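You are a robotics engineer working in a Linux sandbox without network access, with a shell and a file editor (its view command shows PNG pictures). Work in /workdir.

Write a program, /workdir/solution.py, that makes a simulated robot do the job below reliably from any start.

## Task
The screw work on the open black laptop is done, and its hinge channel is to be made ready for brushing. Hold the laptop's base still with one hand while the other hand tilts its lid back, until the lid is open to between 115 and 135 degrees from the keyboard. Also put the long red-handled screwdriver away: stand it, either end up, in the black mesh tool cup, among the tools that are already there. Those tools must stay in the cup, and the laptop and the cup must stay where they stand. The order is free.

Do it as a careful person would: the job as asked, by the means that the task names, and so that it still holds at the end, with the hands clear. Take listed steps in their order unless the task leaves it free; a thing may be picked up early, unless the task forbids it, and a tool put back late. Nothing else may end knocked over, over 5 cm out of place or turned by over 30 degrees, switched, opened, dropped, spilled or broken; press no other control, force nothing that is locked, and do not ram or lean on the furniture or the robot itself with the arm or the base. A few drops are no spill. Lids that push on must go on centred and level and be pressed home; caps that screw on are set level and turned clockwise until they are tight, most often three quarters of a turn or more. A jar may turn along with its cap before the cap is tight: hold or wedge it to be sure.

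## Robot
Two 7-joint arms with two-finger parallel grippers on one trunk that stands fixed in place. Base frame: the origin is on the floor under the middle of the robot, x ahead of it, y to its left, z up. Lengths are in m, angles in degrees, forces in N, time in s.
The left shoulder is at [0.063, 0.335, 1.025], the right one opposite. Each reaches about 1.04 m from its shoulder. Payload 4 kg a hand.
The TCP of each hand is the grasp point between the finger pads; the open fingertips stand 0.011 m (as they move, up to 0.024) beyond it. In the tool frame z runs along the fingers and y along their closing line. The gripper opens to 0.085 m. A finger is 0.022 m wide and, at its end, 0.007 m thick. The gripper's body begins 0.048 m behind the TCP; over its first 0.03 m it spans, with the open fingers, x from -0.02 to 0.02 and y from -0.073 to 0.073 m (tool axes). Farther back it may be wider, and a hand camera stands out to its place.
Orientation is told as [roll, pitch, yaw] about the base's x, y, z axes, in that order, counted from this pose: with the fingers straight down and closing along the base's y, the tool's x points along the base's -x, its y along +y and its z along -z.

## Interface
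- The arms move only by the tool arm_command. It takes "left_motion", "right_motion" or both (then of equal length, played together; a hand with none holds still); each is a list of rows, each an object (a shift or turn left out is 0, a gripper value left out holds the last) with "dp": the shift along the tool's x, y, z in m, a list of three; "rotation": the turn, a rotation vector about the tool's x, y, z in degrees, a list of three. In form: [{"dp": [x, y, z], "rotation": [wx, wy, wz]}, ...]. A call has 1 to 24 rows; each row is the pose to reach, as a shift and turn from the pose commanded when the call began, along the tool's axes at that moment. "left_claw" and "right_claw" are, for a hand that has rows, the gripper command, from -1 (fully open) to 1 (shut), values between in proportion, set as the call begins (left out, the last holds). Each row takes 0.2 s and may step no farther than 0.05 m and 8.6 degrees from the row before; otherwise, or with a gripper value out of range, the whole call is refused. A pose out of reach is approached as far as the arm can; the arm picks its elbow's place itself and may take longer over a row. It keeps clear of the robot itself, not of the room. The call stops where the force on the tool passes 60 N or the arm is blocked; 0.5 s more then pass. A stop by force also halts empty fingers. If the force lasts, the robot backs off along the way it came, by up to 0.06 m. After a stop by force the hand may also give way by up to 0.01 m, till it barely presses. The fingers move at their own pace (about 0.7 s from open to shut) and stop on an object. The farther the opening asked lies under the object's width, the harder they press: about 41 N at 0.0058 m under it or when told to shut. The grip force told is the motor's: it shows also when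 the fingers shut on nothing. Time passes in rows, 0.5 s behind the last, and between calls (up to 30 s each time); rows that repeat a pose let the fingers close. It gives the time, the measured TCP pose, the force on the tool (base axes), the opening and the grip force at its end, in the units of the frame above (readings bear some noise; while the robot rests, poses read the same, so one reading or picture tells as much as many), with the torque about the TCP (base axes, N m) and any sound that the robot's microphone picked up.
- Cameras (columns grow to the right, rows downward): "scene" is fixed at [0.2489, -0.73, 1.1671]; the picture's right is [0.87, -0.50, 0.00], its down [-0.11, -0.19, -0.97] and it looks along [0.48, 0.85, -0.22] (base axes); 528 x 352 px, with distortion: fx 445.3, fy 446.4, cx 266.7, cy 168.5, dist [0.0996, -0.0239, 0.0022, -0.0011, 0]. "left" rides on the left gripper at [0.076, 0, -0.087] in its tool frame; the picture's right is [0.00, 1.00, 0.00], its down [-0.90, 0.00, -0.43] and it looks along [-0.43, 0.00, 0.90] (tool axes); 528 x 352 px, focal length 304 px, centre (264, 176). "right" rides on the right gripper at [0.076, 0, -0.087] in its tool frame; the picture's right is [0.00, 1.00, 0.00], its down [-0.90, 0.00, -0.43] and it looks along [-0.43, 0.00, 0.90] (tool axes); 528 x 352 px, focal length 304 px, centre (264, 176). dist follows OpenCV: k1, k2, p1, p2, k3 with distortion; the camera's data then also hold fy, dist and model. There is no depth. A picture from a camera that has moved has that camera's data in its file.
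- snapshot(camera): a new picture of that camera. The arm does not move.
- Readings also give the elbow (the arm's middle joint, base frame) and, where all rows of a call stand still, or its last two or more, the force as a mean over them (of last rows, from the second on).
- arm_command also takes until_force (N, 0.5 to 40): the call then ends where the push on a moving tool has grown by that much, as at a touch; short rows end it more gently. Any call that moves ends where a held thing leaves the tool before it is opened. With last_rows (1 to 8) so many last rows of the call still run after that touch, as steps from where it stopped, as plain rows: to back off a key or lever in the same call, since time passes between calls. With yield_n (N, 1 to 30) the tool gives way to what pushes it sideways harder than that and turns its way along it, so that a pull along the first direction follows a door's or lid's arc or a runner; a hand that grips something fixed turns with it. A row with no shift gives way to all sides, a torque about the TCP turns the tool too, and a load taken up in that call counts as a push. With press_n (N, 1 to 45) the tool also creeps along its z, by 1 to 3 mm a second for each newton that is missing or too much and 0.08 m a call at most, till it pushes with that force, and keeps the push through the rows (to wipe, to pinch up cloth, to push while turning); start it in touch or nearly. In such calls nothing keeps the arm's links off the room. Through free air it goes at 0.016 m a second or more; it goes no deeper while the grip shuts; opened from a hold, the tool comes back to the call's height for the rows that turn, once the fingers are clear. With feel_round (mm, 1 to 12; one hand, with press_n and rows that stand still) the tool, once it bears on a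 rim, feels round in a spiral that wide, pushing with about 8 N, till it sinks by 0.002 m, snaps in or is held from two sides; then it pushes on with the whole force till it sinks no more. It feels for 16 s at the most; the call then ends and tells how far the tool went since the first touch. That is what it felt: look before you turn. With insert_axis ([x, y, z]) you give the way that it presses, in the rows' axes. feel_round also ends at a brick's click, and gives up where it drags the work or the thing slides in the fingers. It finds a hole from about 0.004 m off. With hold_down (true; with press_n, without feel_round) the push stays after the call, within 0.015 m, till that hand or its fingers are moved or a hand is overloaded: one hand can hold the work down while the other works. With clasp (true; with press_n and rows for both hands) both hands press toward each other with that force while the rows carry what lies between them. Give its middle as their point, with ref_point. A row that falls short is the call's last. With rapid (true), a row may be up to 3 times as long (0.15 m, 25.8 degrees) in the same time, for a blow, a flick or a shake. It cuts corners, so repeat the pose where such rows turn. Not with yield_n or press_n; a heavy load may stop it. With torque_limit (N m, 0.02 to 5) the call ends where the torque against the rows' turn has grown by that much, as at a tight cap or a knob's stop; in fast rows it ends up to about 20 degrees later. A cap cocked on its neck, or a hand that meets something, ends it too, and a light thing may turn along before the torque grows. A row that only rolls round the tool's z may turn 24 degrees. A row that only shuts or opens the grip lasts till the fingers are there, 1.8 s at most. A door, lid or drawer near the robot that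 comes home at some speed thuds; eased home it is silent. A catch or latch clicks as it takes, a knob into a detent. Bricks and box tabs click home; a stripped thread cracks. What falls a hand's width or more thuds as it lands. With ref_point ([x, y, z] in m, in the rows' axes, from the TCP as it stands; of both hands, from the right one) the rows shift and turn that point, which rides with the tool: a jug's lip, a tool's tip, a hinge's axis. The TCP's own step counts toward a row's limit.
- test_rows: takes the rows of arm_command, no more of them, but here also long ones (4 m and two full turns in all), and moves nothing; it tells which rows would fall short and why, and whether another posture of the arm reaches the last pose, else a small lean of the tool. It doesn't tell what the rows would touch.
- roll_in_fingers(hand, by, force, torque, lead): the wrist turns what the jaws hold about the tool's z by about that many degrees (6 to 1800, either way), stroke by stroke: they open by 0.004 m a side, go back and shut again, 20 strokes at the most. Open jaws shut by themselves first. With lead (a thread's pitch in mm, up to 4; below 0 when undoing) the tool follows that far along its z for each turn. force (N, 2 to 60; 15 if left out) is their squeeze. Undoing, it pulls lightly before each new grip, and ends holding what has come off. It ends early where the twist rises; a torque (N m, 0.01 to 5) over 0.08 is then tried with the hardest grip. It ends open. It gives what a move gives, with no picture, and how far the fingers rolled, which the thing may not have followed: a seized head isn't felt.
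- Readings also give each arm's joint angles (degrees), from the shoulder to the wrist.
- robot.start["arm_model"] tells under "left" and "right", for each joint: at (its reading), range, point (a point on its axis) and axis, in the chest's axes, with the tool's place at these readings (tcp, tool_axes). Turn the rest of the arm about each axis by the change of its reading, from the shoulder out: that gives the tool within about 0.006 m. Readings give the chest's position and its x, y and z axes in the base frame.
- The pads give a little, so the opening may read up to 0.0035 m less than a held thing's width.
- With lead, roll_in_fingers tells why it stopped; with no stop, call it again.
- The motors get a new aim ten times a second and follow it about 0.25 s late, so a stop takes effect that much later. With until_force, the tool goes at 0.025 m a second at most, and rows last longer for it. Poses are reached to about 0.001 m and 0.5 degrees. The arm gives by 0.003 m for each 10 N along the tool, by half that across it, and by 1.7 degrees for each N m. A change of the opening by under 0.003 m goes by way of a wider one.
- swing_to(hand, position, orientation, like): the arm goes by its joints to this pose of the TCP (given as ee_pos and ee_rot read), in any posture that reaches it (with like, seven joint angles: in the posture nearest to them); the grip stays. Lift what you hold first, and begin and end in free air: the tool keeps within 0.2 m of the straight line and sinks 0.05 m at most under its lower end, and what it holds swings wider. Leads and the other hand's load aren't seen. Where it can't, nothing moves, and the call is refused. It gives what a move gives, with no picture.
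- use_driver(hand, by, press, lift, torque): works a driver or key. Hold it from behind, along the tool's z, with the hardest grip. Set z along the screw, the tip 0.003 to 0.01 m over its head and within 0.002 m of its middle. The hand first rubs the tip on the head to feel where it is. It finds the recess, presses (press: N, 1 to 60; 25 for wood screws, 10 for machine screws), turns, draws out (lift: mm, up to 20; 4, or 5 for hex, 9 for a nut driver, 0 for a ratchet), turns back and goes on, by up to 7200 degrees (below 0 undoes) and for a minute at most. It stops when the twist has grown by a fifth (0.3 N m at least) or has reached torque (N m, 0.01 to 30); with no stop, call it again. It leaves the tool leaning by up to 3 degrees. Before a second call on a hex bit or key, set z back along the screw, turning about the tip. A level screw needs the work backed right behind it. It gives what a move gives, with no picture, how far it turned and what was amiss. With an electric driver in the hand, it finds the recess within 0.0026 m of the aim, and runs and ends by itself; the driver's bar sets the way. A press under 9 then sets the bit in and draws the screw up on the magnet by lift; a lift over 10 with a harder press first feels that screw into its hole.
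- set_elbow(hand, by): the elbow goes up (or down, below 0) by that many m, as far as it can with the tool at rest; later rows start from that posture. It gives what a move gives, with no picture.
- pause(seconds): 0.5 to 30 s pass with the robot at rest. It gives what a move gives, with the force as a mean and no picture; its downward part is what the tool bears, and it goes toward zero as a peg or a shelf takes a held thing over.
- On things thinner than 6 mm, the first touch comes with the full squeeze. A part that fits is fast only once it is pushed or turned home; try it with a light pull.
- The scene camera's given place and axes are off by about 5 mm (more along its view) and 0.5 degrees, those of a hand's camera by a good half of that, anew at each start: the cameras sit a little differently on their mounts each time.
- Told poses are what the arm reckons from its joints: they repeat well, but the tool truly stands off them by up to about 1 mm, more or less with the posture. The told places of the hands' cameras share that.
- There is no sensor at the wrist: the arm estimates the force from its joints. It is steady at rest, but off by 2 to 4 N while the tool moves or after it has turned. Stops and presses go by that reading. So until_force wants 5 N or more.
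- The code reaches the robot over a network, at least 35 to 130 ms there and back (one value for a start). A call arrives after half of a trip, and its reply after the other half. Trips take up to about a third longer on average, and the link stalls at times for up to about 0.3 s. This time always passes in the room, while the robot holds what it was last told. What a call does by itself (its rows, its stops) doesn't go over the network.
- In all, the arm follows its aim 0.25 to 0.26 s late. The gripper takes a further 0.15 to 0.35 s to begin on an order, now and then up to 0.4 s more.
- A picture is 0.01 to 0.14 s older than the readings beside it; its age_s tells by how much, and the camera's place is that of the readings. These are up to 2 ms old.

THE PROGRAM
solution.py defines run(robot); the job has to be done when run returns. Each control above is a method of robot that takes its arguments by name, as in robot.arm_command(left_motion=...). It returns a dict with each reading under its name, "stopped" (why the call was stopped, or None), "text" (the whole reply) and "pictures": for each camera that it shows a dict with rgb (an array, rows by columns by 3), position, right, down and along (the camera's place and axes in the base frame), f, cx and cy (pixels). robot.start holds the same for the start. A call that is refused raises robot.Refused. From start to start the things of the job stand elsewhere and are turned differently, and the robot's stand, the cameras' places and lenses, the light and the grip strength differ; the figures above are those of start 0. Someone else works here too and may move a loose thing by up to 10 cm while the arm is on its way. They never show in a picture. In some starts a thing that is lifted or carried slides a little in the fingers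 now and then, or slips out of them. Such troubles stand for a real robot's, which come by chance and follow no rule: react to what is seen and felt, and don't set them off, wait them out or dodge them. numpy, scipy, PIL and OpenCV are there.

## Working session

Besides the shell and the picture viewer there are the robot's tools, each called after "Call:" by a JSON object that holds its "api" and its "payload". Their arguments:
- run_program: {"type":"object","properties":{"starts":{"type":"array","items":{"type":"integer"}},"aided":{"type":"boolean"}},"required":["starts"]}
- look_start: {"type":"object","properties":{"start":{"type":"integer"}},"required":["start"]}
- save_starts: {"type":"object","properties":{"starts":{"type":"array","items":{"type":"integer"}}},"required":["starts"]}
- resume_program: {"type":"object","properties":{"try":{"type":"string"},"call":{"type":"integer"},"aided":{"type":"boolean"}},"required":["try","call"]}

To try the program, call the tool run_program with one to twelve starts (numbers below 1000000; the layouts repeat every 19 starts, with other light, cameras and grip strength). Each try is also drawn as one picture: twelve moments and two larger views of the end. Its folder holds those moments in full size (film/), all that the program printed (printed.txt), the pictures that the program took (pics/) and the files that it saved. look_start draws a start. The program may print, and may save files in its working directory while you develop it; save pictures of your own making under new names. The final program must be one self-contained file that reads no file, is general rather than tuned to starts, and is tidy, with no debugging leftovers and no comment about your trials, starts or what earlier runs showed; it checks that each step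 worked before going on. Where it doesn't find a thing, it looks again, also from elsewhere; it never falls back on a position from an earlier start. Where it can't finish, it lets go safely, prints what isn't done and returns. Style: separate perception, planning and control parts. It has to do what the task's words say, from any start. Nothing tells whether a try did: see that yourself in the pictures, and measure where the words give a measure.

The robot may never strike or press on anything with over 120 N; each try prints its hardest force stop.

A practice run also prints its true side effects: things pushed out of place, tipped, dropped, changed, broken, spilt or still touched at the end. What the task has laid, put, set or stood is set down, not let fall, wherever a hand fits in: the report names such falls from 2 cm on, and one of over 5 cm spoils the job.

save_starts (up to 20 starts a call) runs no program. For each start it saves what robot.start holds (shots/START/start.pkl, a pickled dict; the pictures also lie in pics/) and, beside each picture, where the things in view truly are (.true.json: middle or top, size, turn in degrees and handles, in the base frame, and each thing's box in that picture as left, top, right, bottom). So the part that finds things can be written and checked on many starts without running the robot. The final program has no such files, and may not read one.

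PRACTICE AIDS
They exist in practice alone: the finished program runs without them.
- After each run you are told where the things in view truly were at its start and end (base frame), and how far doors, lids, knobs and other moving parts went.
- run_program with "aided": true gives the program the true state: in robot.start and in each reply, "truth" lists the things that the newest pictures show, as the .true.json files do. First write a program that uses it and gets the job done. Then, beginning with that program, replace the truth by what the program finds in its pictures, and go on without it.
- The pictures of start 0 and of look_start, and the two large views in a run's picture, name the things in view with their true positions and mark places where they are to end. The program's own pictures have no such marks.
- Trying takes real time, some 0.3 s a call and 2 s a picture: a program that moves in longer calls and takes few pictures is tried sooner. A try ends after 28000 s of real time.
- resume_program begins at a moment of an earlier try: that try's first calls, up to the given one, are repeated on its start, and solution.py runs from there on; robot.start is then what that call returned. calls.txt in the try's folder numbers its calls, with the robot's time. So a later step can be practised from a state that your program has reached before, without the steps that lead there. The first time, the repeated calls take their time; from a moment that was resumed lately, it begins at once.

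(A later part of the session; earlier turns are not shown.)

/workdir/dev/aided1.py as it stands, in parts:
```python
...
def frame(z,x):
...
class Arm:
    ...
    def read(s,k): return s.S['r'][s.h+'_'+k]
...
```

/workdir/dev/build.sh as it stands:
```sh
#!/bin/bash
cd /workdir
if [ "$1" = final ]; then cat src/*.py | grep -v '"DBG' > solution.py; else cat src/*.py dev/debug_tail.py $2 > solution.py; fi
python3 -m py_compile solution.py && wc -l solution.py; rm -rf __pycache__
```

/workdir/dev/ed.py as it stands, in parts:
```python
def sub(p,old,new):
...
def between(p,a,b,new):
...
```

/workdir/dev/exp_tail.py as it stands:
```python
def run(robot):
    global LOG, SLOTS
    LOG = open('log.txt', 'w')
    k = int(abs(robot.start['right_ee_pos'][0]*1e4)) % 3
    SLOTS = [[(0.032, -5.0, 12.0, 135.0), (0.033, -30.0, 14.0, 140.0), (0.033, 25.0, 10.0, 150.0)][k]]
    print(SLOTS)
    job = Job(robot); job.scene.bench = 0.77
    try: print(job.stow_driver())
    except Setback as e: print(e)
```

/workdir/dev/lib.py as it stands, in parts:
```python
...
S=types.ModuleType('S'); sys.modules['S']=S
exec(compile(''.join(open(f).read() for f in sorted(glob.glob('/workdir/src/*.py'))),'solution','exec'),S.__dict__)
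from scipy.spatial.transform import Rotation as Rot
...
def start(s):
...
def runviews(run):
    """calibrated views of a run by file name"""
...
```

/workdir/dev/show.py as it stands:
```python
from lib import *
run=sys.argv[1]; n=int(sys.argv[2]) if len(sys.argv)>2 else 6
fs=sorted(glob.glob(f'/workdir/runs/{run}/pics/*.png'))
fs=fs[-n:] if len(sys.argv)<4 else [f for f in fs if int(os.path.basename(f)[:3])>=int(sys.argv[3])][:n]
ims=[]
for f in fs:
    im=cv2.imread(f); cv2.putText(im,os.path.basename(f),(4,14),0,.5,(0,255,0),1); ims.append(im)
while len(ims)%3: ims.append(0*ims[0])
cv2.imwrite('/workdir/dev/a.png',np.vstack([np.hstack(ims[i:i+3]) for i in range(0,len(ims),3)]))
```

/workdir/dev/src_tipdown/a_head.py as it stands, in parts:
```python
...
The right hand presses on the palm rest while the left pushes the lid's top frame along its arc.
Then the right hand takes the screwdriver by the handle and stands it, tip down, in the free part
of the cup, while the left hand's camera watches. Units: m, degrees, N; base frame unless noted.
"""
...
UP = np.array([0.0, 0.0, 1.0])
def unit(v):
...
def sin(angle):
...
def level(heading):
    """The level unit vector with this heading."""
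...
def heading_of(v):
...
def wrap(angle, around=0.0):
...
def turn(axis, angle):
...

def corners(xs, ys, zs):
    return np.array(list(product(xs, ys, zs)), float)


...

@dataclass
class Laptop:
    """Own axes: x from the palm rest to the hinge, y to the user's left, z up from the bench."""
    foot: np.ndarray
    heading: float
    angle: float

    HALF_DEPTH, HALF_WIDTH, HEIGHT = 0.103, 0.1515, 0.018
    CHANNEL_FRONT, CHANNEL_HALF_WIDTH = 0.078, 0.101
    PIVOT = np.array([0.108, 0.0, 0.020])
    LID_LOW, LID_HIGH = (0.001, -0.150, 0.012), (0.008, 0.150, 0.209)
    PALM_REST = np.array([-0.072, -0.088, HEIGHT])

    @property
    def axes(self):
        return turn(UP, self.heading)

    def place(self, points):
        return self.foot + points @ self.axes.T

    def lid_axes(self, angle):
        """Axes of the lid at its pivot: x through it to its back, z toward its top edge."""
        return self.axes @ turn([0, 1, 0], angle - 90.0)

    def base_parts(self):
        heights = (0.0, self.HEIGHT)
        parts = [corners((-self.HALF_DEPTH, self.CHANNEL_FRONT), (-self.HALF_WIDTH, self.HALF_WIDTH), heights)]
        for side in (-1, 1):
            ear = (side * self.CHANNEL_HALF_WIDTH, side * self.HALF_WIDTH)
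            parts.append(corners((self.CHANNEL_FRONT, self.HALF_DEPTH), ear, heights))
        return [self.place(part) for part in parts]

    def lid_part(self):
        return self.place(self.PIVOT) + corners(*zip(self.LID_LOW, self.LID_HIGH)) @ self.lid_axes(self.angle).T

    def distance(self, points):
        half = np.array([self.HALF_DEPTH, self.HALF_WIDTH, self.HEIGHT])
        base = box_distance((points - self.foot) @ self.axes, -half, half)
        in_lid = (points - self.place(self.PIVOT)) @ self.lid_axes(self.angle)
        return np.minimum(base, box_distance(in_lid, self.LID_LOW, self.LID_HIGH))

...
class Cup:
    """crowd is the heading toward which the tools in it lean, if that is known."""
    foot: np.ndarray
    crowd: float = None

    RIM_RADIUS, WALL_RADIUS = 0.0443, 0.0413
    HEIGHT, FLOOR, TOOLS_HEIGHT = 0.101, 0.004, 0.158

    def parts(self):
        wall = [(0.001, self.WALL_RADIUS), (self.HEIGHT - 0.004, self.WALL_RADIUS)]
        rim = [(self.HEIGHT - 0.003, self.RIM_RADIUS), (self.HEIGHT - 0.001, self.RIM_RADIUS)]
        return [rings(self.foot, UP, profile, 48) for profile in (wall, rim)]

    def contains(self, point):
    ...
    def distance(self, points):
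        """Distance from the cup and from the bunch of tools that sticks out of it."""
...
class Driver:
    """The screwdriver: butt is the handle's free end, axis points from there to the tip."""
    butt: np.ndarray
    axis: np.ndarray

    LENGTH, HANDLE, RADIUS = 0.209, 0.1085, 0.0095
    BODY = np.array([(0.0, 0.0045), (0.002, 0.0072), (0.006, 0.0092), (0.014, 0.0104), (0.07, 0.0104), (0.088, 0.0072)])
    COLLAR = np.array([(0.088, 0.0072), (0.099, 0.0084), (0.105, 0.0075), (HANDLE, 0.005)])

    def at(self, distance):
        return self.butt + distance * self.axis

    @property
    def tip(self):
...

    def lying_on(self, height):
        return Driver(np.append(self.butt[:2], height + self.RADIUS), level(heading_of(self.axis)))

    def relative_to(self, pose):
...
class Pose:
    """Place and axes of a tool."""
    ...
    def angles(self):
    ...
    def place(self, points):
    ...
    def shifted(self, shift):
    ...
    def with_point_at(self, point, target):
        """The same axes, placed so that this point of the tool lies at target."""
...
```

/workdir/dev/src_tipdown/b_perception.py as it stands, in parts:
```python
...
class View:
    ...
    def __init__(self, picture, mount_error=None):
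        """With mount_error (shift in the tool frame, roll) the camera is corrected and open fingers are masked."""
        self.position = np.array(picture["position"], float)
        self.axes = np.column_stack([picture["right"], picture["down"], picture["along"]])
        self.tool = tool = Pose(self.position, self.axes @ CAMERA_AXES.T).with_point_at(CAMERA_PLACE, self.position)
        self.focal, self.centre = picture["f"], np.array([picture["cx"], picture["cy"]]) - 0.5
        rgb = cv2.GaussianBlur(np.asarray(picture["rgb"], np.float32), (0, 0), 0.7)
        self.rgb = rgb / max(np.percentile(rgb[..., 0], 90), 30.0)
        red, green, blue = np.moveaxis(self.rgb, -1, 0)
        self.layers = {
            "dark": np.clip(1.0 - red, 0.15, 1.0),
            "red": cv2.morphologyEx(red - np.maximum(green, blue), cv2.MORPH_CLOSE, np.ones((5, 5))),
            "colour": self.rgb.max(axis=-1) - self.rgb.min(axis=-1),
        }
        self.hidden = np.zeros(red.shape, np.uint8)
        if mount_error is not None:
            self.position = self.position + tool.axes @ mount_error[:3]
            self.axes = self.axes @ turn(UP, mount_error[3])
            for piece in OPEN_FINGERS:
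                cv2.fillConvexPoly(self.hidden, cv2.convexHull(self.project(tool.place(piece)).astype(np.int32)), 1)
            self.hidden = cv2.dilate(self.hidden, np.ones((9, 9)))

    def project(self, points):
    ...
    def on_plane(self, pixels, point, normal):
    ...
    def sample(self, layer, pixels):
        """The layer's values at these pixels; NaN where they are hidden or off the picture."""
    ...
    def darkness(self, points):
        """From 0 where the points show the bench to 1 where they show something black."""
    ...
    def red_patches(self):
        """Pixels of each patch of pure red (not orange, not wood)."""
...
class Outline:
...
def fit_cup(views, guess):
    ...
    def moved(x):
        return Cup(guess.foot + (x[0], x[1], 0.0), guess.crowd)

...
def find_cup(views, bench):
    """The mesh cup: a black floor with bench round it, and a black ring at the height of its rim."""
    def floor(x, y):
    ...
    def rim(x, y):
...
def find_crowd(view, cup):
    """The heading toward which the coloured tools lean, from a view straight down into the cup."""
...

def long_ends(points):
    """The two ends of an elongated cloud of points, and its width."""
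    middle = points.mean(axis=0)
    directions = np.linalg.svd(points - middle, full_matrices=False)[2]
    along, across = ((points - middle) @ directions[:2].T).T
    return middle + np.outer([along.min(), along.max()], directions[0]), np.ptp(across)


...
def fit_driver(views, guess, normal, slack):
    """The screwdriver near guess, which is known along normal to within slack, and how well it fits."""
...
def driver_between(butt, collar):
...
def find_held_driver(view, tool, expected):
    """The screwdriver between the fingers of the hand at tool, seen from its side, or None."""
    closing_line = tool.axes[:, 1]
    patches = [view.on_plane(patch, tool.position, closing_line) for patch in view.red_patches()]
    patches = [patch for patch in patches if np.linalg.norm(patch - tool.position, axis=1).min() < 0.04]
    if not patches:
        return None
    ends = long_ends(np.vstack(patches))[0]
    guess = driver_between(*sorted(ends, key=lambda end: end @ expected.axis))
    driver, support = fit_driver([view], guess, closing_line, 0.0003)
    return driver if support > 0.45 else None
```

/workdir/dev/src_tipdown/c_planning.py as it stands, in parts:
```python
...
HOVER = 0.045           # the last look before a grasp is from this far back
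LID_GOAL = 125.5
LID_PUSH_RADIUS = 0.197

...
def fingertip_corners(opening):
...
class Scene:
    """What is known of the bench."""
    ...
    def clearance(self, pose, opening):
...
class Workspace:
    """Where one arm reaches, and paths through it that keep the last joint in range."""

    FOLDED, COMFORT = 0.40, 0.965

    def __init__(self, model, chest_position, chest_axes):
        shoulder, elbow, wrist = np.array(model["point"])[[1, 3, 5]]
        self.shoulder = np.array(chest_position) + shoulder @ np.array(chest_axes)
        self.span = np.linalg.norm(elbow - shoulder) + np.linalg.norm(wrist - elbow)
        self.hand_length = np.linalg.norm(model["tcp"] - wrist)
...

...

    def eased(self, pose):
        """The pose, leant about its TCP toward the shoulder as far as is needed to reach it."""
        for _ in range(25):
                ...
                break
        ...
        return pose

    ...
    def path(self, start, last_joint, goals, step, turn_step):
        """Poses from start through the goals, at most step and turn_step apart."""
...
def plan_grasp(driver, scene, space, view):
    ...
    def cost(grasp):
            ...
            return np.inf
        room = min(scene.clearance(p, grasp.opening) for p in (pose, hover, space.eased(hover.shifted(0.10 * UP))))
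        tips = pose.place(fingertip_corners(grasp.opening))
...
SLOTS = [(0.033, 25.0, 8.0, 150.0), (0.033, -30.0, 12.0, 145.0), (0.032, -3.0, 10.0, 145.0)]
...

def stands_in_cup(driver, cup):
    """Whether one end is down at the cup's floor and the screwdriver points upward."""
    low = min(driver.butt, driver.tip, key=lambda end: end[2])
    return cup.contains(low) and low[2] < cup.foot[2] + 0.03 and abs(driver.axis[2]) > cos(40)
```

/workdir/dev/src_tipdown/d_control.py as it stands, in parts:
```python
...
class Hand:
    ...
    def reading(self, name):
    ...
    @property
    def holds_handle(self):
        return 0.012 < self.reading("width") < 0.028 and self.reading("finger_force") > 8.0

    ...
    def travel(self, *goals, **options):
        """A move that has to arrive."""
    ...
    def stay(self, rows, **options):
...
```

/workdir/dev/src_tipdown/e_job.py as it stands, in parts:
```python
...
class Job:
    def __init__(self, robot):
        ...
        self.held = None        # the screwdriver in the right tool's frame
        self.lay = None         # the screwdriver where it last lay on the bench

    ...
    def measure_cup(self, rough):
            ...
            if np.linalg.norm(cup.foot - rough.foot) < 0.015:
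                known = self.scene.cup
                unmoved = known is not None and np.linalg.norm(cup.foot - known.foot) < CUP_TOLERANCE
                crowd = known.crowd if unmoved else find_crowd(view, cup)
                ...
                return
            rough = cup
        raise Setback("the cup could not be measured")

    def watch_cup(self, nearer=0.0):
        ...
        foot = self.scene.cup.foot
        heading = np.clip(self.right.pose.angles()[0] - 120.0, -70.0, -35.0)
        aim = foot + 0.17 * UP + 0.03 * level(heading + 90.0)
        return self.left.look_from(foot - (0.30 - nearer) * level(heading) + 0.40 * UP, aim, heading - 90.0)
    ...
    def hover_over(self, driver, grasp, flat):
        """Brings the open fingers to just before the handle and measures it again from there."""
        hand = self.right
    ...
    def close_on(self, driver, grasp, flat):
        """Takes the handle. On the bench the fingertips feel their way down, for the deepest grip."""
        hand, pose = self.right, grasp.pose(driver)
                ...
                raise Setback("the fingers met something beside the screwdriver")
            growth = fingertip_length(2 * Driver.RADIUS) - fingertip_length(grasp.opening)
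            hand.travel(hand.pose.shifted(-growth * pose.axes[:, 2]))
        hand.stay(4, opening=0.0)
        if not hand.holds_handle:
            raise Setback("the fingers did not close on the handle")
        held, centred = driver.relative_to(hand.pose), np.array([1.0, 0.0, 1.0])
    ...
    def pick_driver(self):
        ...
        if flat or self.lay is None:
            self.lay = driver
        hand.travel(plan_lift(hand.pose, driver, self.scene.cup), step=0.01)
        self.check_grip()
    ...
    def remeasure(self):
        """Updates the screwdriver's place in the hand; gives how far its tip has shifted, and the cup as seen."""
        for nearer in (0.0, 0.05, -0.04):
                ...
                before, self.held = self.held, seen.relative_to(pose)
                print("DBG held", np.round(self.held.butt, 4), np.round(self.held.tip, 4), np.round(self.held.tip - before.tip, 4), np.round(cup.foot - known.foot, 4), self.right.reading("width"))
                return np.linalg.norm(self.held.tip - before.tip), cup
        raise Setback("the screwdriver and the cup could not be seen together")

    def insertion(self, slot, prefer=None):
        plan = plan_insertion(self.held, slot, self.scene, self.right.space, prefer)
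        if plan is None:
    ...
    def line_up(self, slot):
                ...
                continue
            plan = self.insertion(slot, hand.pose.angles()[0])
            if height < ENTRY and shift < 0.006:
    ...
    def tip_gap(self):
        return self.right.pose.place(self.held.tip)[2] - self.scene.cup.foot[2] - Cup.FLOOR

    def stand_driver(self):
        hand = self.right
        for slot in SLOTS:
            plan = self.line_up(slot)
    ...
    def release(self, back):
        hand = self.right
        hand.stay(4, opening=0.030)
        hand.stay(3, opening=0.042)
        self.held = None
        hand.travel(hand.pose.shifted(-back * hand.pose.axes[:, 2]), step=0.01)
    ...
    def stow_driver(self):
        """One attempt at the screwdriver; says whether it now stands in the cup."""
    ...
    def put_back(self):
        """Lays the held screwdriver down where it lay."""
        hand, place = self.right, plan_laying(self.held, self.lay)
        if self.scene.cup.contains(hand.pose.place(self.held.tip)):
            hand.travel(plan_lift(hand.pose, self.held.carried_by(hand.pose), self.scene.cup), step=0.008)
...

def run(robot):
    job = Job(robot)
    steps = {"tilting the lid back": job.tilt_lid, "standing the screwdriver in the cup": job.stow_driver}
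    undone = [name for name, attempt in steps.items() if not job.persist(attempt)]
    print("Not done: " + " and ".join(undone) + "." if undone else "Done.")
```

View /workdir/dev/a.png

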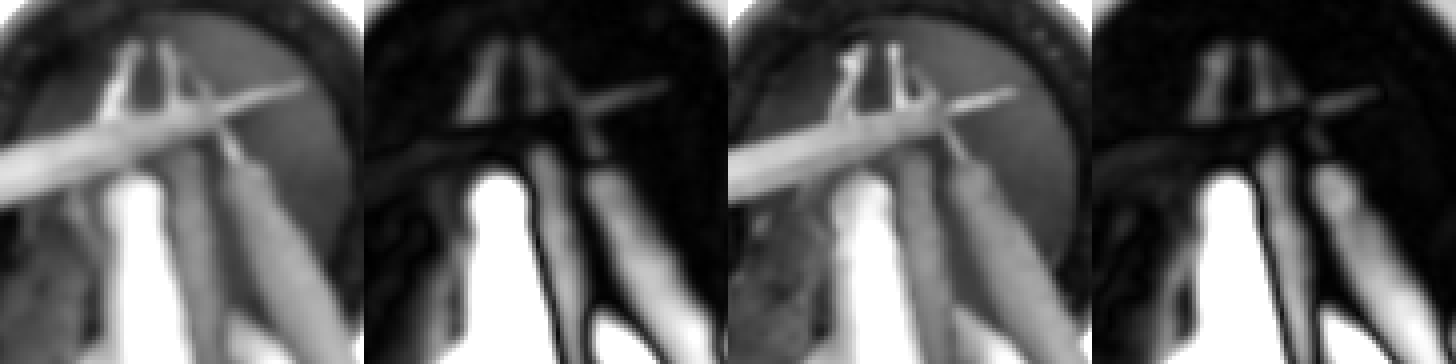

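```bash
cd /workdir/dev; grep -h " r n" ../runs/010_start8/log.txt | sed -n 8,14p | cut -c1-170; python3 - <<'E'
from ed import *
A,B,C,D,E='a_head.py','b_perception.py','c_planning.py','d_control.py','e_job.py'
sub(A,'''Then the right hand takes the screwdriver by the handle and stands it, tip down, in the free part
of the cup, while the left hand's camera watches. Units: m, degrees, N; base frame unless noted.''',
'''Then the right hand takes the screwdriver by the shaft and stands it in the free part of the cup,
while the left hand's camera watches. It goes in handle down, which keeps its weight below the rim.
Units: m, degrees, N; base frame unless noted.''')
sub(A,'''def corners(xs, ys, zs):''','''def frame(first, second):
    """Axes with x along first and y toward second."""
    third = unit(np.cross(first, second))
    return np.column_stack([first, np.cross(third, first), third])


def corners(xs, ys, zs):''')
sub(A,'''    """crowd is the heading toward which the tools in it lean, if that is known."""
    foot: np.ndarray
    crowd: float = None
''','''    """Once it was seen from above: the heading toward which its tools lean, and the freest spots of its floor."""
    foot: np.ndarray
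    crowd: float = None
    spots: list = None
''')
sub(A,"LENGTH, HANDLE, RADIUS = 0.209, 0.1085, 0.0095","LENGTH, HANDLE, RADIUS, SHAFT_RADIUS = 0.209, 0.1085, 0.0095, 0.003")
between(A,'''    @property
    def stands(self):''','''    def lying_on''','''    @property
    def stands(self):
        """Whether it stands or leans, rather than lies."""
        return abs(self.axis[2]) > sin(25)

    @property
    def low_end(self):
        return self.butt if self.axis[2] > 0 else self.tip

''')
sub(B,'''def long_ends(points):''','''def find_free_spots(view, cup, crowd):
    """Places for the handle on the cup's floor, freest first, from a view straight down: bare floor is plain grey."""
    span = np.arange(-0.038, 0.0381, 0.001)
    offsets = corners(span, span, [0.0])
    offsets = offsets[np.linalg.norm(offsets, axis=1) <= span[-1]]
    pixels = view.project(cup.foot + Cup.FLOOR * UP + offsets)
    clutter = sum(np.clip(np.nan_to_num(view.sample(layer, pixels), nan=1.0) / 0.06 - 0.3, 0.0, 1.0)
                  for layer in ("colour", "edges"))
    spots = [radius * level(crowd + away) for radius in (0.016, 0.022, 0.028) for away in range(86, 275, 4)]
    spots.sort(key=lambda spot: clutter[np.linalg.norm(offsets - spot, axis=1) < Driver.RADIUS + 0.003].mean())
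    chosen = []
    for spot in spots:
        if all(np.linalg.norm(spot - other) > 0.012 for other in chosen):
            chosen.append(spot)
    return chosen[:3]


def long_ends(points):''')
sub(B,'''            "colour": self.rgb.max(axis=-1) - self.rgb.min(axis=-1),
''','''            "colour": self.rgb.max(axis=-1) - self.rgb.min(axis=-1),
            "edges": np.hypot(*np.gradient(self.rgb.max(axis=-1))),
''')
sub(B,'return Cup(guess.foot + (x[0], x[1], 0.0), guess.crowd)','return Cup(guess.foot + (x[0], x[1], 0.0))')
between(B,'''    closing_line = tool.axes[:, 1]
    patches =''','''    return driver if support > 0.45''','''    closing_line, guesses = tool.axes[:, 1], [expected]
    for patch in view.red_patches():
        ends = long_ends(view.on_plane(patch, tool.position, closing_line))[0]
        collar, butt = sorted(ends, key=lambda end: np.linalg.norm(end - tool.position))
        if np.linalg.norm(collar - tool.position) < 0.11 and 0.07 < np.linalg.norm(collar - butt) < 0.14:
            guesses.append(driver_between(butt, collar))
    driver, support = max((fit_driver([view], guess, closing_line, 0.0003) for guess in guesses), key=lambda fit: fit[1])
''')
between(C,'''@dataclass
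class Grasp:''','''def stands_in_cup''','''@dataclass
class Grasp:
    """Fingers across the shaft, along from the butt, with the camera toward the butt unless it is flipped.

    With no spin about the shaft they come from above; pitch leans the wrist toward the tip.
    """
    along: float
    pitch: float
    spin: float
    flipped: bool

    def pose(self, driver):
        """The fingertips go as deep as what it lies on allows."""
        across = unit(np.cross(UP, driver.axis))
        closing_line = turn(driver.axis, self.spin) @ across
        axes = np.column_stack([-driver.axis, closing_line, np.cross(closing_line, driver.axis)])
        down, depth = (axes[:, 2], 0.016) if driver.stands else (np.cross(across, driver.axis), Driver.RADIUS - 0.001)
        axes = axes @ turn([0, 1, 0], self.pitch) @ turn(UP, 180.0 * self.flipped)
        reach = (fingertip_corners(GRASP_OPENING) @ axes.T @ down).max()
        return Pose(driver.at(self.along) - axes[:, 2] * (reach - depth) / (axes[:, 2] @ down), axes)


def plan_grasp(driver, scene, space, view):
    """The best grasp of the shaft from which the screwdriver can be stood in the cup, or None."""
    def cost(grasp):
        pose = grasp.pose(driver)
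        hover = pose.shifted(-HOVER * pose.axes[:, 2])
        stretch = max(space.stretch(pose), space.stretch(hover), space.stretch(plan_lift(pose, driver, scene.cup)))
        if stretch > space.COMFORT + 0.012 or space.stretch(hover) < space.FOLDED or space.twist(pose) > space.TWIST:
            return np.inf
        room = min(scene.clearance(p, GRASP_OPENING) for p in (pose, hover, space.eased(hover.shifted(0.10 * UP))))
        tips = pose.place(fingertip_corners(GRASP_OPENING))
        if room < 0.002 or scene.distance(tips).min() < -0.002:
            return np.inf
        if driver.stands:
            _, pitch, roll = pose.angles()
            awkward = abs(roll) / 10 + max(abs(pitch) - 80, 0)
        else:
            awkward = abs(grasp.spin) / 3 + 4 * np.mean(np.nan_to_num(view.darkness(tips)))
        return (awkward + abs(grasp.along - 0.134) / 0.015 + abs(grasp.pitch - 18) / 8 + 2 * grasp.flipped
                + max(0.012 - room, 0) / 0.003 + max(stretch - space.COMFORT, 0) / 0.006)

    spins = range(-180, 180, 15) if driver.stands else range(-12, 13, 6)
    grasps = [Grasp(*choice) for choice in product((0.134, 0.149, 0.164), range(-18, 43, 6), spins, (False, True))]
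    for least, grasp in sorted(((cost(grasp), grasp) for grasp in grasps), key=lambda item: item[0])[:40]:
        if np.isfinite(least) and plan_insertion(driver.relative_to(grasp.pose(driver)), 0, scene, space):
            return grasp
    return None


def plan_lift(pose, driver, cup):
    """The first move with the screwdriver: along its length if one end is in the cup, else back and up."""
    if cup.contains(driver.low_end):
        return pose.shifted((Cup.HEIGHT + 0.01) * np.sign(driver.axis[2]) * driver.axis)
    return pose.shifted(-HOVER * pose.axes[:, 2])


def plan_laying(held, driver, taken):
    """The pose, like the one in which it was taken, in which the held screwdriver lies like this one."""
    axes = Rotation.align_vectors(driver.axis, taken.axes @ held.axis)[0].as_matrix() @ taken.axes
    return Pose(driver.butt, axes).with_point_at(held.butt, driver.butt)


@dataclass
class Insertion:
    """seated is the hand's pose with the handle on the cup's floor; outward points up the screwdriver."""
    seated: Pose
    outward: np.ndarray

    def raised(self, distance):
        return self.seated.shifted(distance * self.outward)


def plan_insertion(held, choice, scene, space, near=None):
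    """How to stand the screwdriver (held: in the tool frame) on this one of the cup's free spots, or None.

    It enters the mouth a little nearer to the middle and to the side that the other tools leave free.
    """
    cup = scene.cup
    spot = cup.foot + Cup.FLOOR * UP + cup.spots[choice]
    outward = unit(Cup.HEIGHT * UP - 0.25 * cup.spots[choice] - 0.008 * level(cup.crowd))
    bearing = space.bearing(spot)
    prefer = bearing + 70.0 if near is None else heading_of(near.axes[:, 2])

    def insertion(finger_heading):
        axes = frame(outward, level(finger_heading)) @ frame(held.axis, UP).T
        return Insertion(Pose(spot, axes).with_point_at(held.butt, spot), outward)

    def cost(finger_heading):
        plan = insertion(finger_heading)
        poses = [plan.raised(0.03), plan.raised(ENTRY), plan.seated, plan.seated.shifted(-0.05 * plan.seated.axes[:, 2])]
        room = min(scene.clearance(pose, GRASP_OPENING) for pose in poses)
        if room < 0.0 or max(map(space.stretch, poses)) > space.COMFORT or space.twist(plan.seated) > space.TWIST:
            return np.inf
        return abs(wrap(finger_heading - prefer)) / 20 + max(0.012 - room, 0) / 0.004

    least, finger_heading = min((cost(h), h) for h in prefer + np.arange(-130.0, 51.0, 5.0))
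    return insertion(finger_heading) if np.isfinite(least) else None


def plan_carry(start, last_joint, goal, held, scene, space):
    """Poses that take the held screwdriver from start to goal, high enough to clear everything."""
    points = np.linspace(held.butt, held.tip, 12)

    def lifted(pose):
        for _ in range(30):
            pose = space.eased(pose)
            if min(scene.clearance(pose, 0.0), scene.distance(pose.place(points)).min()) > CARRY_ROOM:
                break
            pose = pose.shifted(0.01 * UP)
        return pose

    poses = [lifted(start)]
    for pose in space.path(poses[0], last_joint, [goal], 0.04, 12.0)[:-1]:
        poses.append(lifted(pose.shifted(max(poses[-1].position[2] - 0.015 - pose.position[2], 0.0) * UP)))
    return poses + [goal]


''')
sub(C,'''    low = min(driver.butt, driver.tip, key=lambda end: end[2])
''','''    low = driver.low_end
''')
sub(C,'''LID_GOAL = 125.5
''','''GRASP_OPENING = 0.026
CARRY_ROOM = 0.04       # kept between what is carried and everything else
ENTRY = 0.15            # the handle arrives this far over the cup's floor
LID_GOAL = 125.5
''')
sub(C,"FOLDED, COMFORT = 0.40, 0.965","FOLDED, COMFORT, TWIST = 0.40, 0.965, 150.0")
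sub(C,'''    def eased(self, pose):''','''    def twist(self, pose):
        """About how far the last joint stands from the middle of its range."""
        return abs(wrap(pose.angles()[0] - self.bearing(pose.position)))

    def eased(self, pose):''')
sub(D,'''    def holds_handle(self):
        return 0.012 < self.reading("width") < 0.028''','''    def holds_shaft(self):
        return 0.0025 < self.reading("width") < 0.011''')
s=open('/workdir/src/'+E).read().replace('holds_handle','holds_shaft').replace('grasp.opening','GRASP_OPENING').replace('tip_gap','floor_gap'); open('/workdir/src/'+E,'w').write(s)
between(E,'''                known = self.scene.cup
                unmoved''','''                return
            rough = cup''','''                crowd = find_crowd(view, cup)
                crowd = hand.space.bearing(cup.foot) + 180.0 if crowd is None else crowd
                self.scene.cup = Cup(cup.foot, crowd, find_free_spots(view, cup, crowd))
                print("DBG cup", np.round(cup.foot, 4), round(crowd, 1), [(round(np.linalg.norm(s), 3), round(heading_of(s))) for s in self.scene.cup.spots])
''')
sub(E,"heading = np.clip(self.right.pose.angles()[0] - 120.0, -70.0, -35.0)","heading = np.clip(heading_of(self.right.pose.axes[:, 2]) - 120.0, -70.0, -35.0)")
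sub(E,"aim = foot + 0.17 * UP + 0.03 * level(heading + 90.0)","aim = foot + 0.15 * UP")
sub(E,'''"""Takes the handle. On''','''"""Takes the shaft. On''')
sub(E,"just before the handle and","just before the shaft and")
between(E,'''            growth = fingertip''','''        hand.stay(4, opening=0.0)''','''            hand.travel(hand.pose.shifted(-0.001 * pose.axes[:, 2]))
''')
sub(E,"did not close on the handle","did not close on the shaft")
sub(E,"self.lay = driver\n","self.lay = driver, hand.pose\n")
sub(E,"# the screwdriver where it last lay on the bench","# the screwdriver where it last lay on the bench, and the pose that took it")
sub(E,"plan_laying(self.held, self.lay)","plan_laying(self.held, *self.lay)")
sub(E,"if self.scene.cup.contains(hand.pose.place(self.held.tip)):","if self.scene.cup.contains(hand.pose.place(self.held.butt)):")
sub(E,"gives how far its tip has shifted","gives how far its butt has shifted")
sub(E,"np.round(self.held.tip - before.tip, 4), np.round(cup","np.round(self.held.butt - before.butt, 4), np.round(cup")
sub(E,"np.linalg.norm(self.held.tip - before.tip), cup","np.linalg.norm(self.held.butt - before.butt), cup")
sub(E,'''def insertion(self, slot, prefer=None):
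        plan = plan_insertion(self.held, slot, self.scene, self.right.space, prefer)''','''def insertion(self, slot, near=None):
        plan = plan_insertion(self.held, slot, self.scene, self.right.space, near)''')
sub(E,"plan = self.insertion(slot, hand.pose.angles()[0])","plan = self.insertion(slot, hand.pose)")
sub(E,"self.right.pose.place(self.held.tip)[2] - self","self.right.pose.place(self.held.butt)[2] - self")
sub(E,"for slot in SLOTS:","for slot in range(len(self.scene.cup.spots)):")
sub(E,'''        hand.stay(4, opening=0.030)
        hand.stay(3, opening=0.042)
''','''        hand.stay(4, opening=0.014)
        hand.stay(3, opening=GRASP_OPENING)
''')
open('/workdir/dev/exp_tail.py','w').write('''def run(robot):
    global LOG
    LOG = open('log.txt', 'w')
    job = Job(robot); job.scene.bench = 0.77
    try: print(job.stow_driver())
    except Setback as e: print(e)
''')
E
python3 - <<'E'
from lib import *
for run in ['010_start8','010_start10']:
    V=runviews(run); v=V['061_right']
    cup=S.find_cup([v],0.77); cr=S.find_crowd(v,cup); sp=S.find_free_spots(v,cup,cr)
    print(cr,[(round(np.linalg.norm(s), 3), round(S.heading_of(s))) for s in sp])
d=start(0)[0]; space=S.Workspace(d['arm_model']['right'],d['chest position'],d['chest axes'])
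for dx,dy in [(0,0),(-.1,0),(0,.1),(-.1,.1)]:
    o=np.array([dx,dy,0])
    sc=S.Scene(0.77,S.Laptop(np.array([.68,.126,.77])+o,-1,125),S.Cup(np.array([.69,-.27,.77])+o,185,sp))
    dr=S.Driver(np.array([.749,-.13,.7795])+o,np.array([-1.,0,0]))
    class Vw: darkness=staticmethod(lambda p:np.zeros(len(p)))
    t=time.time(); g=S.plan_grasp(dr,sc,space,Vw); print(g,time.time()-t)
    p=g.pose(dr); held=dr.relative_to(p); ins=S.plan_insertion(held,0,sc,space)
    print(p.position,p.angles(),space.stretch(p),'|',ins.seated.position,ins.seated.angles(),space.stretch(ins.raised(.15)),sc.clearance(ins.seated,.026))
    if dx==dy==0:
      for q in S.plan_carry(S.plan_lift(p,dr,sc.cup),-25,ins.raised(S.ENTRY),held,sc,space): print('  ',q.position,q.angles().round(),q.place(held.butt),round(space.stretch(q),2))
E
```

```text
24.9 r n0 ['seconds'] [0.5354, -0.1925, 1.1546] [-4.4, 38.9, 177.2] F[1.6, 3.1, -3.5] w0.0853 g0.1 q[16, 0, -7, 100, 17, 44, -33]  
29.0 r n17 ['right_claw'] [0.5598, 0.0939, 0.8412] [0.1, 16.2, -139.3] F[2.3, 3.8, -2.4] w0.0 g23.2 q[33, 48, -14, 76, 16, 41, -11]  
30.0 r n0 ['seconds'] [0.5598, 0.0934, 0.8415] [0.1, 16.1, -139.3] F[1.6, 3.8, -2.2] w0.0 g22.9 q[33, 48, -14, 76, 16, 41, -11]  
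35.4 r n24 ['until_force'] [0.5605, 0.0939, 0.8139] [0.1, 16.1, -139.3] F[-0.9, -1.4, -1.0] w0.0 g22.4 q[33, 50, -13, 77, 16, 38, -11] stopped in row 23 (right hand): the
37.0 r n5 ['press_n', 'hold_down', 'insert_axis'] [0.5611, 0.0945, 0.8138] [0.0, 16.1, -138.9] F[-4.4, -6.8, 16.3] w0.0 g21.6 q[33, 50, -13, 77, 16, 38, -11]  
61.1 r n5 [] [0.5602, 0.0943, 0.842] [-0.1, 15.9, -139.0] F[0.3, -2.4, -1.8] w0.0 g22.6 q[33, 48, -14, 76, 16, 42, -10]  
62.1 r n2 [] [0.5615, 0.0944, 0.8534] [-0.1, 15.8, -139.1] F[-1.2, -2.5, -1.3] w0.0 g23.0 q[32, 48, -14, 75, 15, 44, -10]  
-176.82555752237602 [(np.float64(0.028), -75), (np.float64(0.028), -47), (np.float64(0.028), 69)]
-176.71560578453105 [(np.float64(0.028), -75), (np.float64(0.028), -47), (np.float64(0.028), 65)]
Grasp(along=0.134, pitch=18, spin=0, flipped=False) 0.2429208755493164
[ 0.6095 -0.13    0.7965] [-0. 18.  0.] 0.6862386648873703 | [ 0.7039 -0.3036  0.9143] [-96.6373 -67.4166  -2.9598] 0.9411961253685311 0.008043705620765743
   [ 0.5956 -0.13    0.8393] [-0. 18.  0.] [ 0.7351 -0.13    0.8223] 0.68
   [ 0.6062 -0.1448  0.8597] [-9. 10. -0.] [ 0.7406 -0.1657  0.824 ] 0.75
   [ 0.6169 -0.1596  0.9301] [-18.   2.  -1.] [ 0.7406 -0.1993  0.8763] 0.84
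   [ 0.6276 -0.1744  0.9851] [-26.  -5.  -1.] [ 0.7359 -0.2292  0.9143] 0.91
   [ 0.6382 -0.1891  1.0001] [-35. -13.  -1.] [ 0.7279 -0.2542  0.9135] 0.96
   [ 0.6489 -0.2039  1.0151] [-46. -18.   3.] [ 0.7254 -0.2739  0.9201] 0.96
   [ 0.6596 -0.2187  1.0201] [-57. -25.   7.] [ 0.7196 -0.2881  0.9136] 0.96
   [ 0.6703 -0.2335  1.0351] [-68. -34.   8.] [ 0.7124 -0.2958  0.9163] 0.95
   [ 0.6809 -0.2483  1.0601] [-78. -43.   7.] [ 0.7059 -0.297   0.9307] 0.96
   [ 0.6916 -0.2631  1.0751] [-87. -52.   4.] [ 0.7022 -0.2939  0.9384] 0.95
   [ 0.7023 -0.2779  1.0701] [-91. -60.  -1.] [ 0.7003 -0.2901  0.9301] 0.96
   [ 0.713  -0.2926  1.0636] [-97. -67.  -3.] [ 0.7064 -0.286   0.9233] 0.94
Grasp(along=0.134, pitch=18, spin=0, flipped=False) 0.22868776321411133
[ 0.5095 -0.13    0.7965] [-0. 18.  0.] 0.5661652287257547 | [ 0.6071 -0.3037  0.9141] [-86.0164 -68.0403  -3.754 ] 0.8886898048509004 0.011496621696015029
Grasp(along=0.134, pitch=18, spin=0, flipped=False) 0.25855422019958496
[ 0.6095 -0.03    0.7965] [-0. 18.  0.] 0.7517581891929414 | [ 0.7065 -0.2038  0.9141] [-87.865  -67.9214  -3.6244] 0.9637607448663783 0.01084074499540023
Grasp(along=0.134, pitch=18, spin=0, flipped=False) 0.377208948135376
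[ 0.5095 -0.03    0.7965] [-0. 18.  0.] 0.6440185836218827 | [ 0.6072 -0.2037  0.9141] [-85.7029 -68.0609  -3.7756] 0.8494499013179535 0.011609762812741925
```

```bash
cd /workdir; dev/build.sh debug dev/exp_tail.py
```

```text
1399 solution.py
```

Call:
{"api": "run_program", "payload": {"starts": [8,2], "aided": true}}

```text
start 8: the program ran to its end; ended at 94 s after 53 calls; force stops 0; side effects: none; picture: runs/011_start8/film.png
truly, at the start (base frame, m): open laptop middle [0.63, 0.176, 0.779], turned -91.0 degrees; laptop lid middle [0.733, 0.173, 0.898], turned to 85.0 degrees (shut 0.0, open 135.0); red screwdriver middle [0.593, -0.08, 0.78], turned -90.0 degrees; mesh tool cup middle [0.64, -0.22, 0.82], turned -90.0 degrees; black screwdriver middle [0.631, -0.198, 0.854], turned -87.0 degrees; orange screwdriver middle [0.636, -0.211, 0.838], turned -89.0 degrees; long nose pliers middle [0.61, -0.221, 0.85], turned -88.0 degrees; teal precision screwdriver middle [0.634, -0.236, 0.84], turned -98.0 degrees; teal precision screwdriver middle [0.633, -0.221, 0.833], turned -88.0 degrees; grey precision screwdriver middle [0.65, -0.213, 0.83], turned -143.0 degrees; right arrow key middle [0.597, 0.055, 0.787], slid to -0.0 (shut 0.0, open 0.001); wad of old tape middle [0.569, -0.261, 0.775]; page down key middle [0.609, 0.055, 0.787], slid to -0.0 (shut 0.0, open 0.001); down arrow key middle [0.598, 0.076, 0.787], slid to -0.0 (shut 0.0, open 0.001); up arrow key middle [0.61, 0.075, 0.787], slid to -0.0 (shut 0.0, open 0.001); right shift key middle [0.625, 0.069, 0.787], slid to -0.0 (shut 0.0, open 0.001)
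truly, at the end (base frame, m): open laptop middle [0.63, 0.176, 0.779], turned -91.0 degrees; laptop lid middle [0.733, 0.173, 0.898], turned to 85.0 degrees (shut 0.0, open 135.0); red screwdriver middle [0.649, -0.246, 0.877], turned 172.0 degrees; mesh tool cup middle [0.64, -0.22, 0.82], turned -90.0 degrees; teal precision screwdriver middle [0.633, -0.234, 0.84], turned -99.0 degrees; black screwdriver middle [0.631, -0.198, 0.854], turned -87.0 degrees; orange screwdriver middle [0.636, -0.211, 0.838], turned -89.0 degrees; long nose pliers middle [0.61, -0.221, 0.85], turned -89.0 degrees; teal precision screwdriver middle [0.634, -0.221, 0.833], turned -88.0 degrees; grey precision screwdriver middle [0.651, -0.213, 0.83], turned -143.0 degrees; wad of old tape middle [0.569, -0.261, 0.775]; spare letter e keycap middle [0.8, -0.374, 0.775], turned -103.0 degrees; spare letter k keycap middle [0.8, -0.403, 0.775], turned -66.0 degrees; blue parts tray middle [0.815, -0.375, 0.778], turned -90.0 degrees; blue microfibre cloth middle [0.67, -0.488, 0.773], its own corners [[0.59, -0.418, 0.773], [0.6, -0.568, 0.773], [0.749, -0.557, 0.773], [0.74, -0.407, 0.773]], 100% lying open; memory module middle [0.815, -0.25, 0.772], turned -82.0 degrees
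truly, parts that move: laptop lid turns from 0 (shut) to 135 (open) degrees: 85 at the start, 85 to 85 on the way, 85 at the end; right arrow key slides from 0 (shut) to 1 (open) mm: -0 at the start, -0 to -0 on the way, -0 at the end; page down key slides from 0 (shut) to 1 (open) mm: -0 at the start, -0 to -0 on the way, -0 at the end; down arrow key slides from 0 (shut) to 1 (open) mm: -0 at the start, -0 to -0 on the way, -0 at the end; up arrow key slides from 0 (shut) to 1 (open) mm: -0 at the start, -0 to -0 on the way, -0 at the end; right shift key slides from 0 (shut) to 1 (open) mm: -0 at the start, -0 to -0 on the way, -0 at the end; right click key slides from 0 (shut) to 1 (open) mm: -0 at the start, -0 to -0 on the way, -0 at the end; touchpad slides from 0 (shut) to 1 (open) mm: -0 at the start, -0 to -0 on the way, -0 at the end
DBG mount [-0.0015  0.0035  0.0084  0.0482] 0.62
DBG mount [-0.0007 -0.0018  0.0014 -0.0956] 0.66
DBG cup [ 0.6411 -0.2196  0.77  ] -176.7 [(np.float64(0.028), -75), (np.float64(0.028), 65), (np.float64(0.028), -47)]
DBG driver [ 0.7013 -0.0796  0.7787] [-1.    -0.     0.021] True
DBG hover Grasp(along=0.134, pitch=18, spin=0, flipped=False) [0.0002 0.     0.    ] 0.93
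DBG held [ 0.1281 -0.      0.0618] [-0.0701 -0.     -0.0042] [-0.0013 -0.      0.0018] [ 0.0007 -0.0018  0.    ] 0.0052
DBG held [ 0.127  -0.      0.0615] [-0.0712  0.     -0.0045] [-0.0011 -0.     -0.0003] [ 0.0006 -0.0017  0.    ] 0.0052
DBG gap -0.0016
the robot refused arm_command: row 1 steps farther than a row can; nothing moved

start 2: the program ran to its end; ended at 100 s after 53 calls; force stops 0; side effects: none; picture: runs/011_start2/film.png
truly, at the start (base frame, m): open laptop middle [0.63, 0.176, 0.779], turned -91.0 degrees; laptop lid middle [0.733, 0.173, 0.898], turned to 85.0 degrees (shut 0.0, open 135.0); red screwdriver middle [0.593, -0.08, 0.78], turned -90.0 degrees; mesh tool cup middle [0.64, -0.22, 0.82], turned -90.0 degrees; black screwdriver middle [0.631, -0.198, 0.854], turned -87.0 degrees; long nose pliers middle [0.61, -0.221, 0.85], turned -88.0 degrees; orange screwdriver middle [0.636, -0.211, 0.838], turned -89.0 degrees; teal precision screwdriver middle [0.634, -0.236, 0.84], turned -98.0 degrees; teal precision screwdriver middle [0.633, -0.221, 0.833], turned -88.0 degrees; grey precision screwdriver middle [0.65, -0.213, 0.83], turned -143.0 degrees; wad of old tape middle [0.569, -0.261, 0.775]; right click key middle [0.541, 0.177, 0.787], slid to -0.0 (shut 0.0, open 0.001); touchpad middle [0.568, 0.196, 0.787], slid to -0.0 (shut 0.0, open 0.001); space key middle [0.61, 0.198, 0.787], slid to -0.0 (shut 0.0, open 0.001); left alt key middle [0.611, 0.247, 0.787], slid to -0.0 (shut 0.0, open 0.001); right alt key middle [0.609, 0.149, 0.787], slid to -0.0 (shut 0.0, open 0.001)
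truly, at the end (base frame, m): open laptop middle [0.63, 0.176, 0.779], turned -91.0 degrees; laptop lid middle [0.733, 0.173, 0.898], turned to 85.0 degrees (shut 0.0, open 135.0); red screwdriver middle [0.647, -0.248, 0.877], turned 178.0 degrees; mesh tool cup middle [0.64, -0.22, 0.82], turned -90.0 degrees; teal precision screwdriver middle [0.633, -0.235, 0.84], turned -98.0 degrees; black screwdriver middle [0.631, -0.198, 0.854], turned -87.0 degrees; orange screwdriver middle [0.636, -0.211, 0.838], turned -89.0 degrees; long nose pliers middle [0.61, -0.221, 0.85], turned -88.0 degrees; teal precision screwdriver middle [0.633, -0.221, 0.833], turned -88.0 degrees; grey precision screwdriver middle [0.651, -0.213, 0.83], turned -143.0 degrees; wad of old tape middle [0.569, -0.261, 0.775]; loose letter t keycap middle [0.715, -0.235, 0.771], turned -78.0 degrees; blue microfibre cloth middle [0.67, -0.488, 0.773], its own corners [[0.59, -0.418, 0.773], [0.6, -0.568, 0.773], [0.749, -0.557, 0.773], [0.74, -0.407, 0.773]], 100% lying open; spare letter k keycap middle [0.8, -0.403, 0.775], turned -66.0 degrees; blue parts tray middle [0.815, -0.375, 0.778], turned -90.0 degrees; memory module middle [0.815, -0.25, 0.772], turned -82.0 degrees
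truly, parts that move: laptop lid turns from 0 (shut) to 135 (open) degrees: 85 at the start, 85 to 85 on the way, 85 at the end; right click key slides from 0 (shut) to 1 (open) mm: -0 at the start, -0 to -0 on the way, -0 at the end; touchpad slides from 0 (shut) to 1 (open) mm: -0 at the start, -0 to -0 on the way, -0 at the end; space key slides from 0 (shut) to 1 (open) mm: -0 at the start, -0 to -0 on the way, -0 at the end; left alt key slides from 0 (shut) to 1 (open) mm: -0 at the start, -0 to -0 on the way, -0 at the end; right alt key slides from 0 (shut) to 1 (open) mm: -0 at the start, -0 to -0 on the way, -0 at the end; home key slides from 0 (shut) to 1 (open) mm: -0 at the start, -0 to -0 on the way, -0 at the end; fn key slides from 0 (shut) to 1 (open) mm: -0 at the start, -0 to -0 on the way, -0 at the end
DBG mount [ 0.004   0.0005  0.0022 -0.0203] 0.62
DBG mount [-0.0016  0.0012 -0.0041  0.0195] 0.66
DBG cup [ 0.6399 -0.2198  0.77  ] 178.5 [(np.float64(0.028), -76), (np.float64(0.028), -48), (np.float64(0.028), 64)]
DBG driver [ 0.7001 -0.0791  0.7779] [-1.    -0.     0.012] True
DBG hover Grasp(along=0.134, pitch=18, spin=0, flipped=False) [-0.0004 -0.0007  0.    ] 0.91
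DBG held [ 0.1282 -0.      0.0598] [-0.0709  0.     -0.0036] [-0.0014 -0.     -0.0009] [ 0.0016 -0.      0.    ] 0.0052
DBG held [ 0.1288 -0.      0.0603] [-0.0704  0.     -0.0027] [ 0.0006 -0.      0.0005] [ 0.0017 -0.0002  0.    ] 0.0052
DBG gap -0.0014
the robot refused arm_command: row 1 steps farther than a row can; nothing moved
```

```bash
cd /workdir; tail -32 runs/011_start8/log.txt | cut -c1-190; cd dev; python3 show.py 011_start8 6
```

```text
29.7 r n3 ['right_claw'] [0.6172, -0.0364, 1.0593] [9.9, 25.2, -175.9] F[0.6, 3.2, -3.4] w0.0853 g0.1 q[38, 33, -1, 64, 24, 69, -43]  
30.8 r n0 ['seconds'] [0.6172, -0.0365, 1.0593] [9.8, 25.2, -175.9] F[1.2, 2.2, -3.4] w0.0853 g0.1 q[38, 33, -1, 64, 24, 69, -43]  
look right [-0.00151227  0.00354361  0.00839794  0.04819135]
33.2 r n6 ['right_claw'] [0.5477, -0.0798, 0.9394] [-0.1, 18.1, -179.7] F[0.2, 2.4, -2.0] w0.026 g0.2 q[30, 28, -4, 94, 16, 44, -43]  
37.8 r n11 ['until_force'] [0.5462, -0.08, 0.8392] [0.0, 18.0, 179.9] F[0.9, -0.7, -0.1] w0.026 g0.2 q[33, 36, 0, 101, 19, 29, -48]  
38.8 r n0 ['seconds'] [0.5472, -0.08, 0.839] [0.0, 18.0, 179.9] F[1.3, -1.0, -0.2] w0.026 g0.1 q[33, 36, 0, 100, 19, 29, -48]  
look right [-0.00151227  0.00354361  0.00839794  0.04819135]
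39.9 r n2 [] [0.5538, -0.0794, 0.8208] [0.0, 18.0, 179.9] F[-0.2, -0.4, -1.6] w0.026 g0.0 q[33, 39, 1, 100, 20, 27, -49]  
43.8 r n18 ['until_force'] [0.5597, -0.0802, 0.7959] [0.1, 17.9, -179.7] F[2.9, -0.2, 2.4] w0.026 g0.0 q[33, 42, 2, 100, 20, 24, -49] stopped in row 17 (right hand): the force on the tool ch
44.6 r n1 [] [0.5594, -0.08, 0.7968] [0.1, 17.9, -179.7] F[1.6, 0.8, 0.9] w0.026 g0.0 q[33, 42, 2, 100, 20, 24, -49]  
46.5 r n4 ['right_claw'] [0.5595, -0.08, 0.7969] [0.1, 17.9, -179.8] F[2.2, 0.7, 0.1] w0.0052 g28.6 q[33, 42, 2, 100, 20, 24, -49]  
48.1 r n5 [] [0.5449, -0.08, 0.8388] [0.1, 17.8, -179.7] F[1.3, 0.2, 0.5] w0.0052 g28.7 q[33, 36, 0, 101, 19, 29, -48]  
53.6 r n24 [] [0.6606, -0.2362, 1.0736] [7.0, -63.8, 86.2] F[-2.2, 0.2, 2.2] w0.0052 g29.1 q[-22, 55, -14, 48, -49, 98, -76]  
54.4 r n1 [] [0.6652, -0.2426, 1.0659] [9.1, -67.9, 80.4] F[-1.6, 0.0, 3.6] w0.0052 g28.9 q[-24, 55, -15, 54, -53, 94, -74]  
59.2 l n21 ['left_claw'] [0.4839, -0.0711, 1.0985] [-53.0, 15.9, 34.9] F[0.6, 1.4, 1.8] w0.0853 g0.2 q[-9, 19, -46, 106, -49, 21, 147]  
60.2 r n0 ['seconds'] [0.6654, -0.243, 1.0653] [9.2, -67.7, 80.3] F[-2.0, 0.7, 2.5] w0.0052 g28.7 q[-24, 55, -15, 54, -53, 94, -74]  
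look left [-0.00072606 -0.00177654  0.00139337 -0.09560264]
61.2 r n1 [] [0.6659, -0.2437, 1.0649] [8.7, -67.2, 82.2] F[0.5, -1.3, 1.6] w0.0052 g28.9 q[-24, 56, -15, 51, -52, 96, -75]  
62.9 r n6 ['until_force'] [0.6649, -0.2466, 1.0364] [8.8, -67.3, 82.1] F[-0.3, 2.2, -0.4] w0.0052 g28.9 q[-24, 57, -15, 53, -51, 94, -71]  
63.7 l n1 ['left_claw'] [0.4831, -0.0713, 1.0986] [-53.0, 16.0, 34.9] F[0.6, 1.1, 1.5] w0.0853 g0.0 q[-9, 19, -47, 106, -49, 21, 147]  
64.7 r n0 ['seconds'] [0.6649, -0.2465, 1.0368] [8.6, -67.2, 82.3] F[-1.5, 1.4, 0.4] w0.0052 g28.5 q[-24, 57, -15, 53, -51, 94, -71]  
look left [-0.00072606 -0.00177654  0.00139337 -0.09560264]
66.1 r n2 [] [0.665, -0.2462, 1.0296] [10.0, -67.8, 82.3] F[-0.5, 2.7, 1.6] w0.0052 g29.1 q[-24, 59, -15, 51, -51, 96, -71]  
71.5 r n24 ['until_force'] [0.6612, -0.2502, 0.9826] [9.5, -67.3, 82.7] F[-2.2, -3.1, -2.4] w0.0052 g28.9 q[-24, 61, -14, 55, -50, 93, -66]  
76.8 r n24 ['until_force'] [0.6592, -0.2532, 0.9338] [10.6, -67.5, 82.2] F[2.7, 1.1, 0.1] w0.0052 g28.5 q[-24, 65, -14, 55, -49, 91, -62]  
80.2 r n13 ['until_force'] [0.6578, -0.2556, 0.9131] [8.8, -67.3, 83.3] F[-1.0, 1.7, 1.5] w0.0052 g28.3 q[-25, 66, -14, 57, -49, 89, -59] stopped in row 13 (right hand): the force on the too
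82.0 r n4 ['right_claw'] [0.6578, -0.2556, 0.9131] [8.8, -67.3, 83.3] F[-2.2, 0.2, 1.0] w0.014 g0.0 q[-25, 66, -14, 57, -49, 89, -59]  
83.7 r n3 ['right_claw'] [0.6578, -0.2556, 0.9131] [8.8, -67.3, 83.3] F[-2.3, -0.1, 0.6] w0.026 g0.0 q[-25, 66, -14, 57, -49, 89, -59]  
85.7 r n7 [] [0.6608, -0.3206, 0.939] [8.8, -67.2, 83.3] F[-0.7, 0.1, 0.2] w0.026 g0.0 q[-29, 68, -13, 47, -48, 99, -63]  
87.0 r n4 [] [0.6605, -0.3205, 1.0398] [8.8, -67.1, 83.3] F[-1.7, 0.8, -2.0] w0.026 g0.1 q[-29, 62, -14, 42, -50, 105, -73]  
91.9 l n21 ['left_claw'] [0.5386, 0.2331, 1.1568] [17.9, 39.3, -168.3] F[-0.5, 0.8, 1.1] w0.0853 g0.0 q[11, -4, 2, 105, -7, 37, -10]  
93.8 r n24 ['right_claw'] [0.6595, -0.3234, 1.0412] [6.8, -60.8, 95.1] F[-1.8, 1.9, 0.7] w0.0853 g0.0 q[-26, 72, -40, 16, -22, 117, -84]  
```

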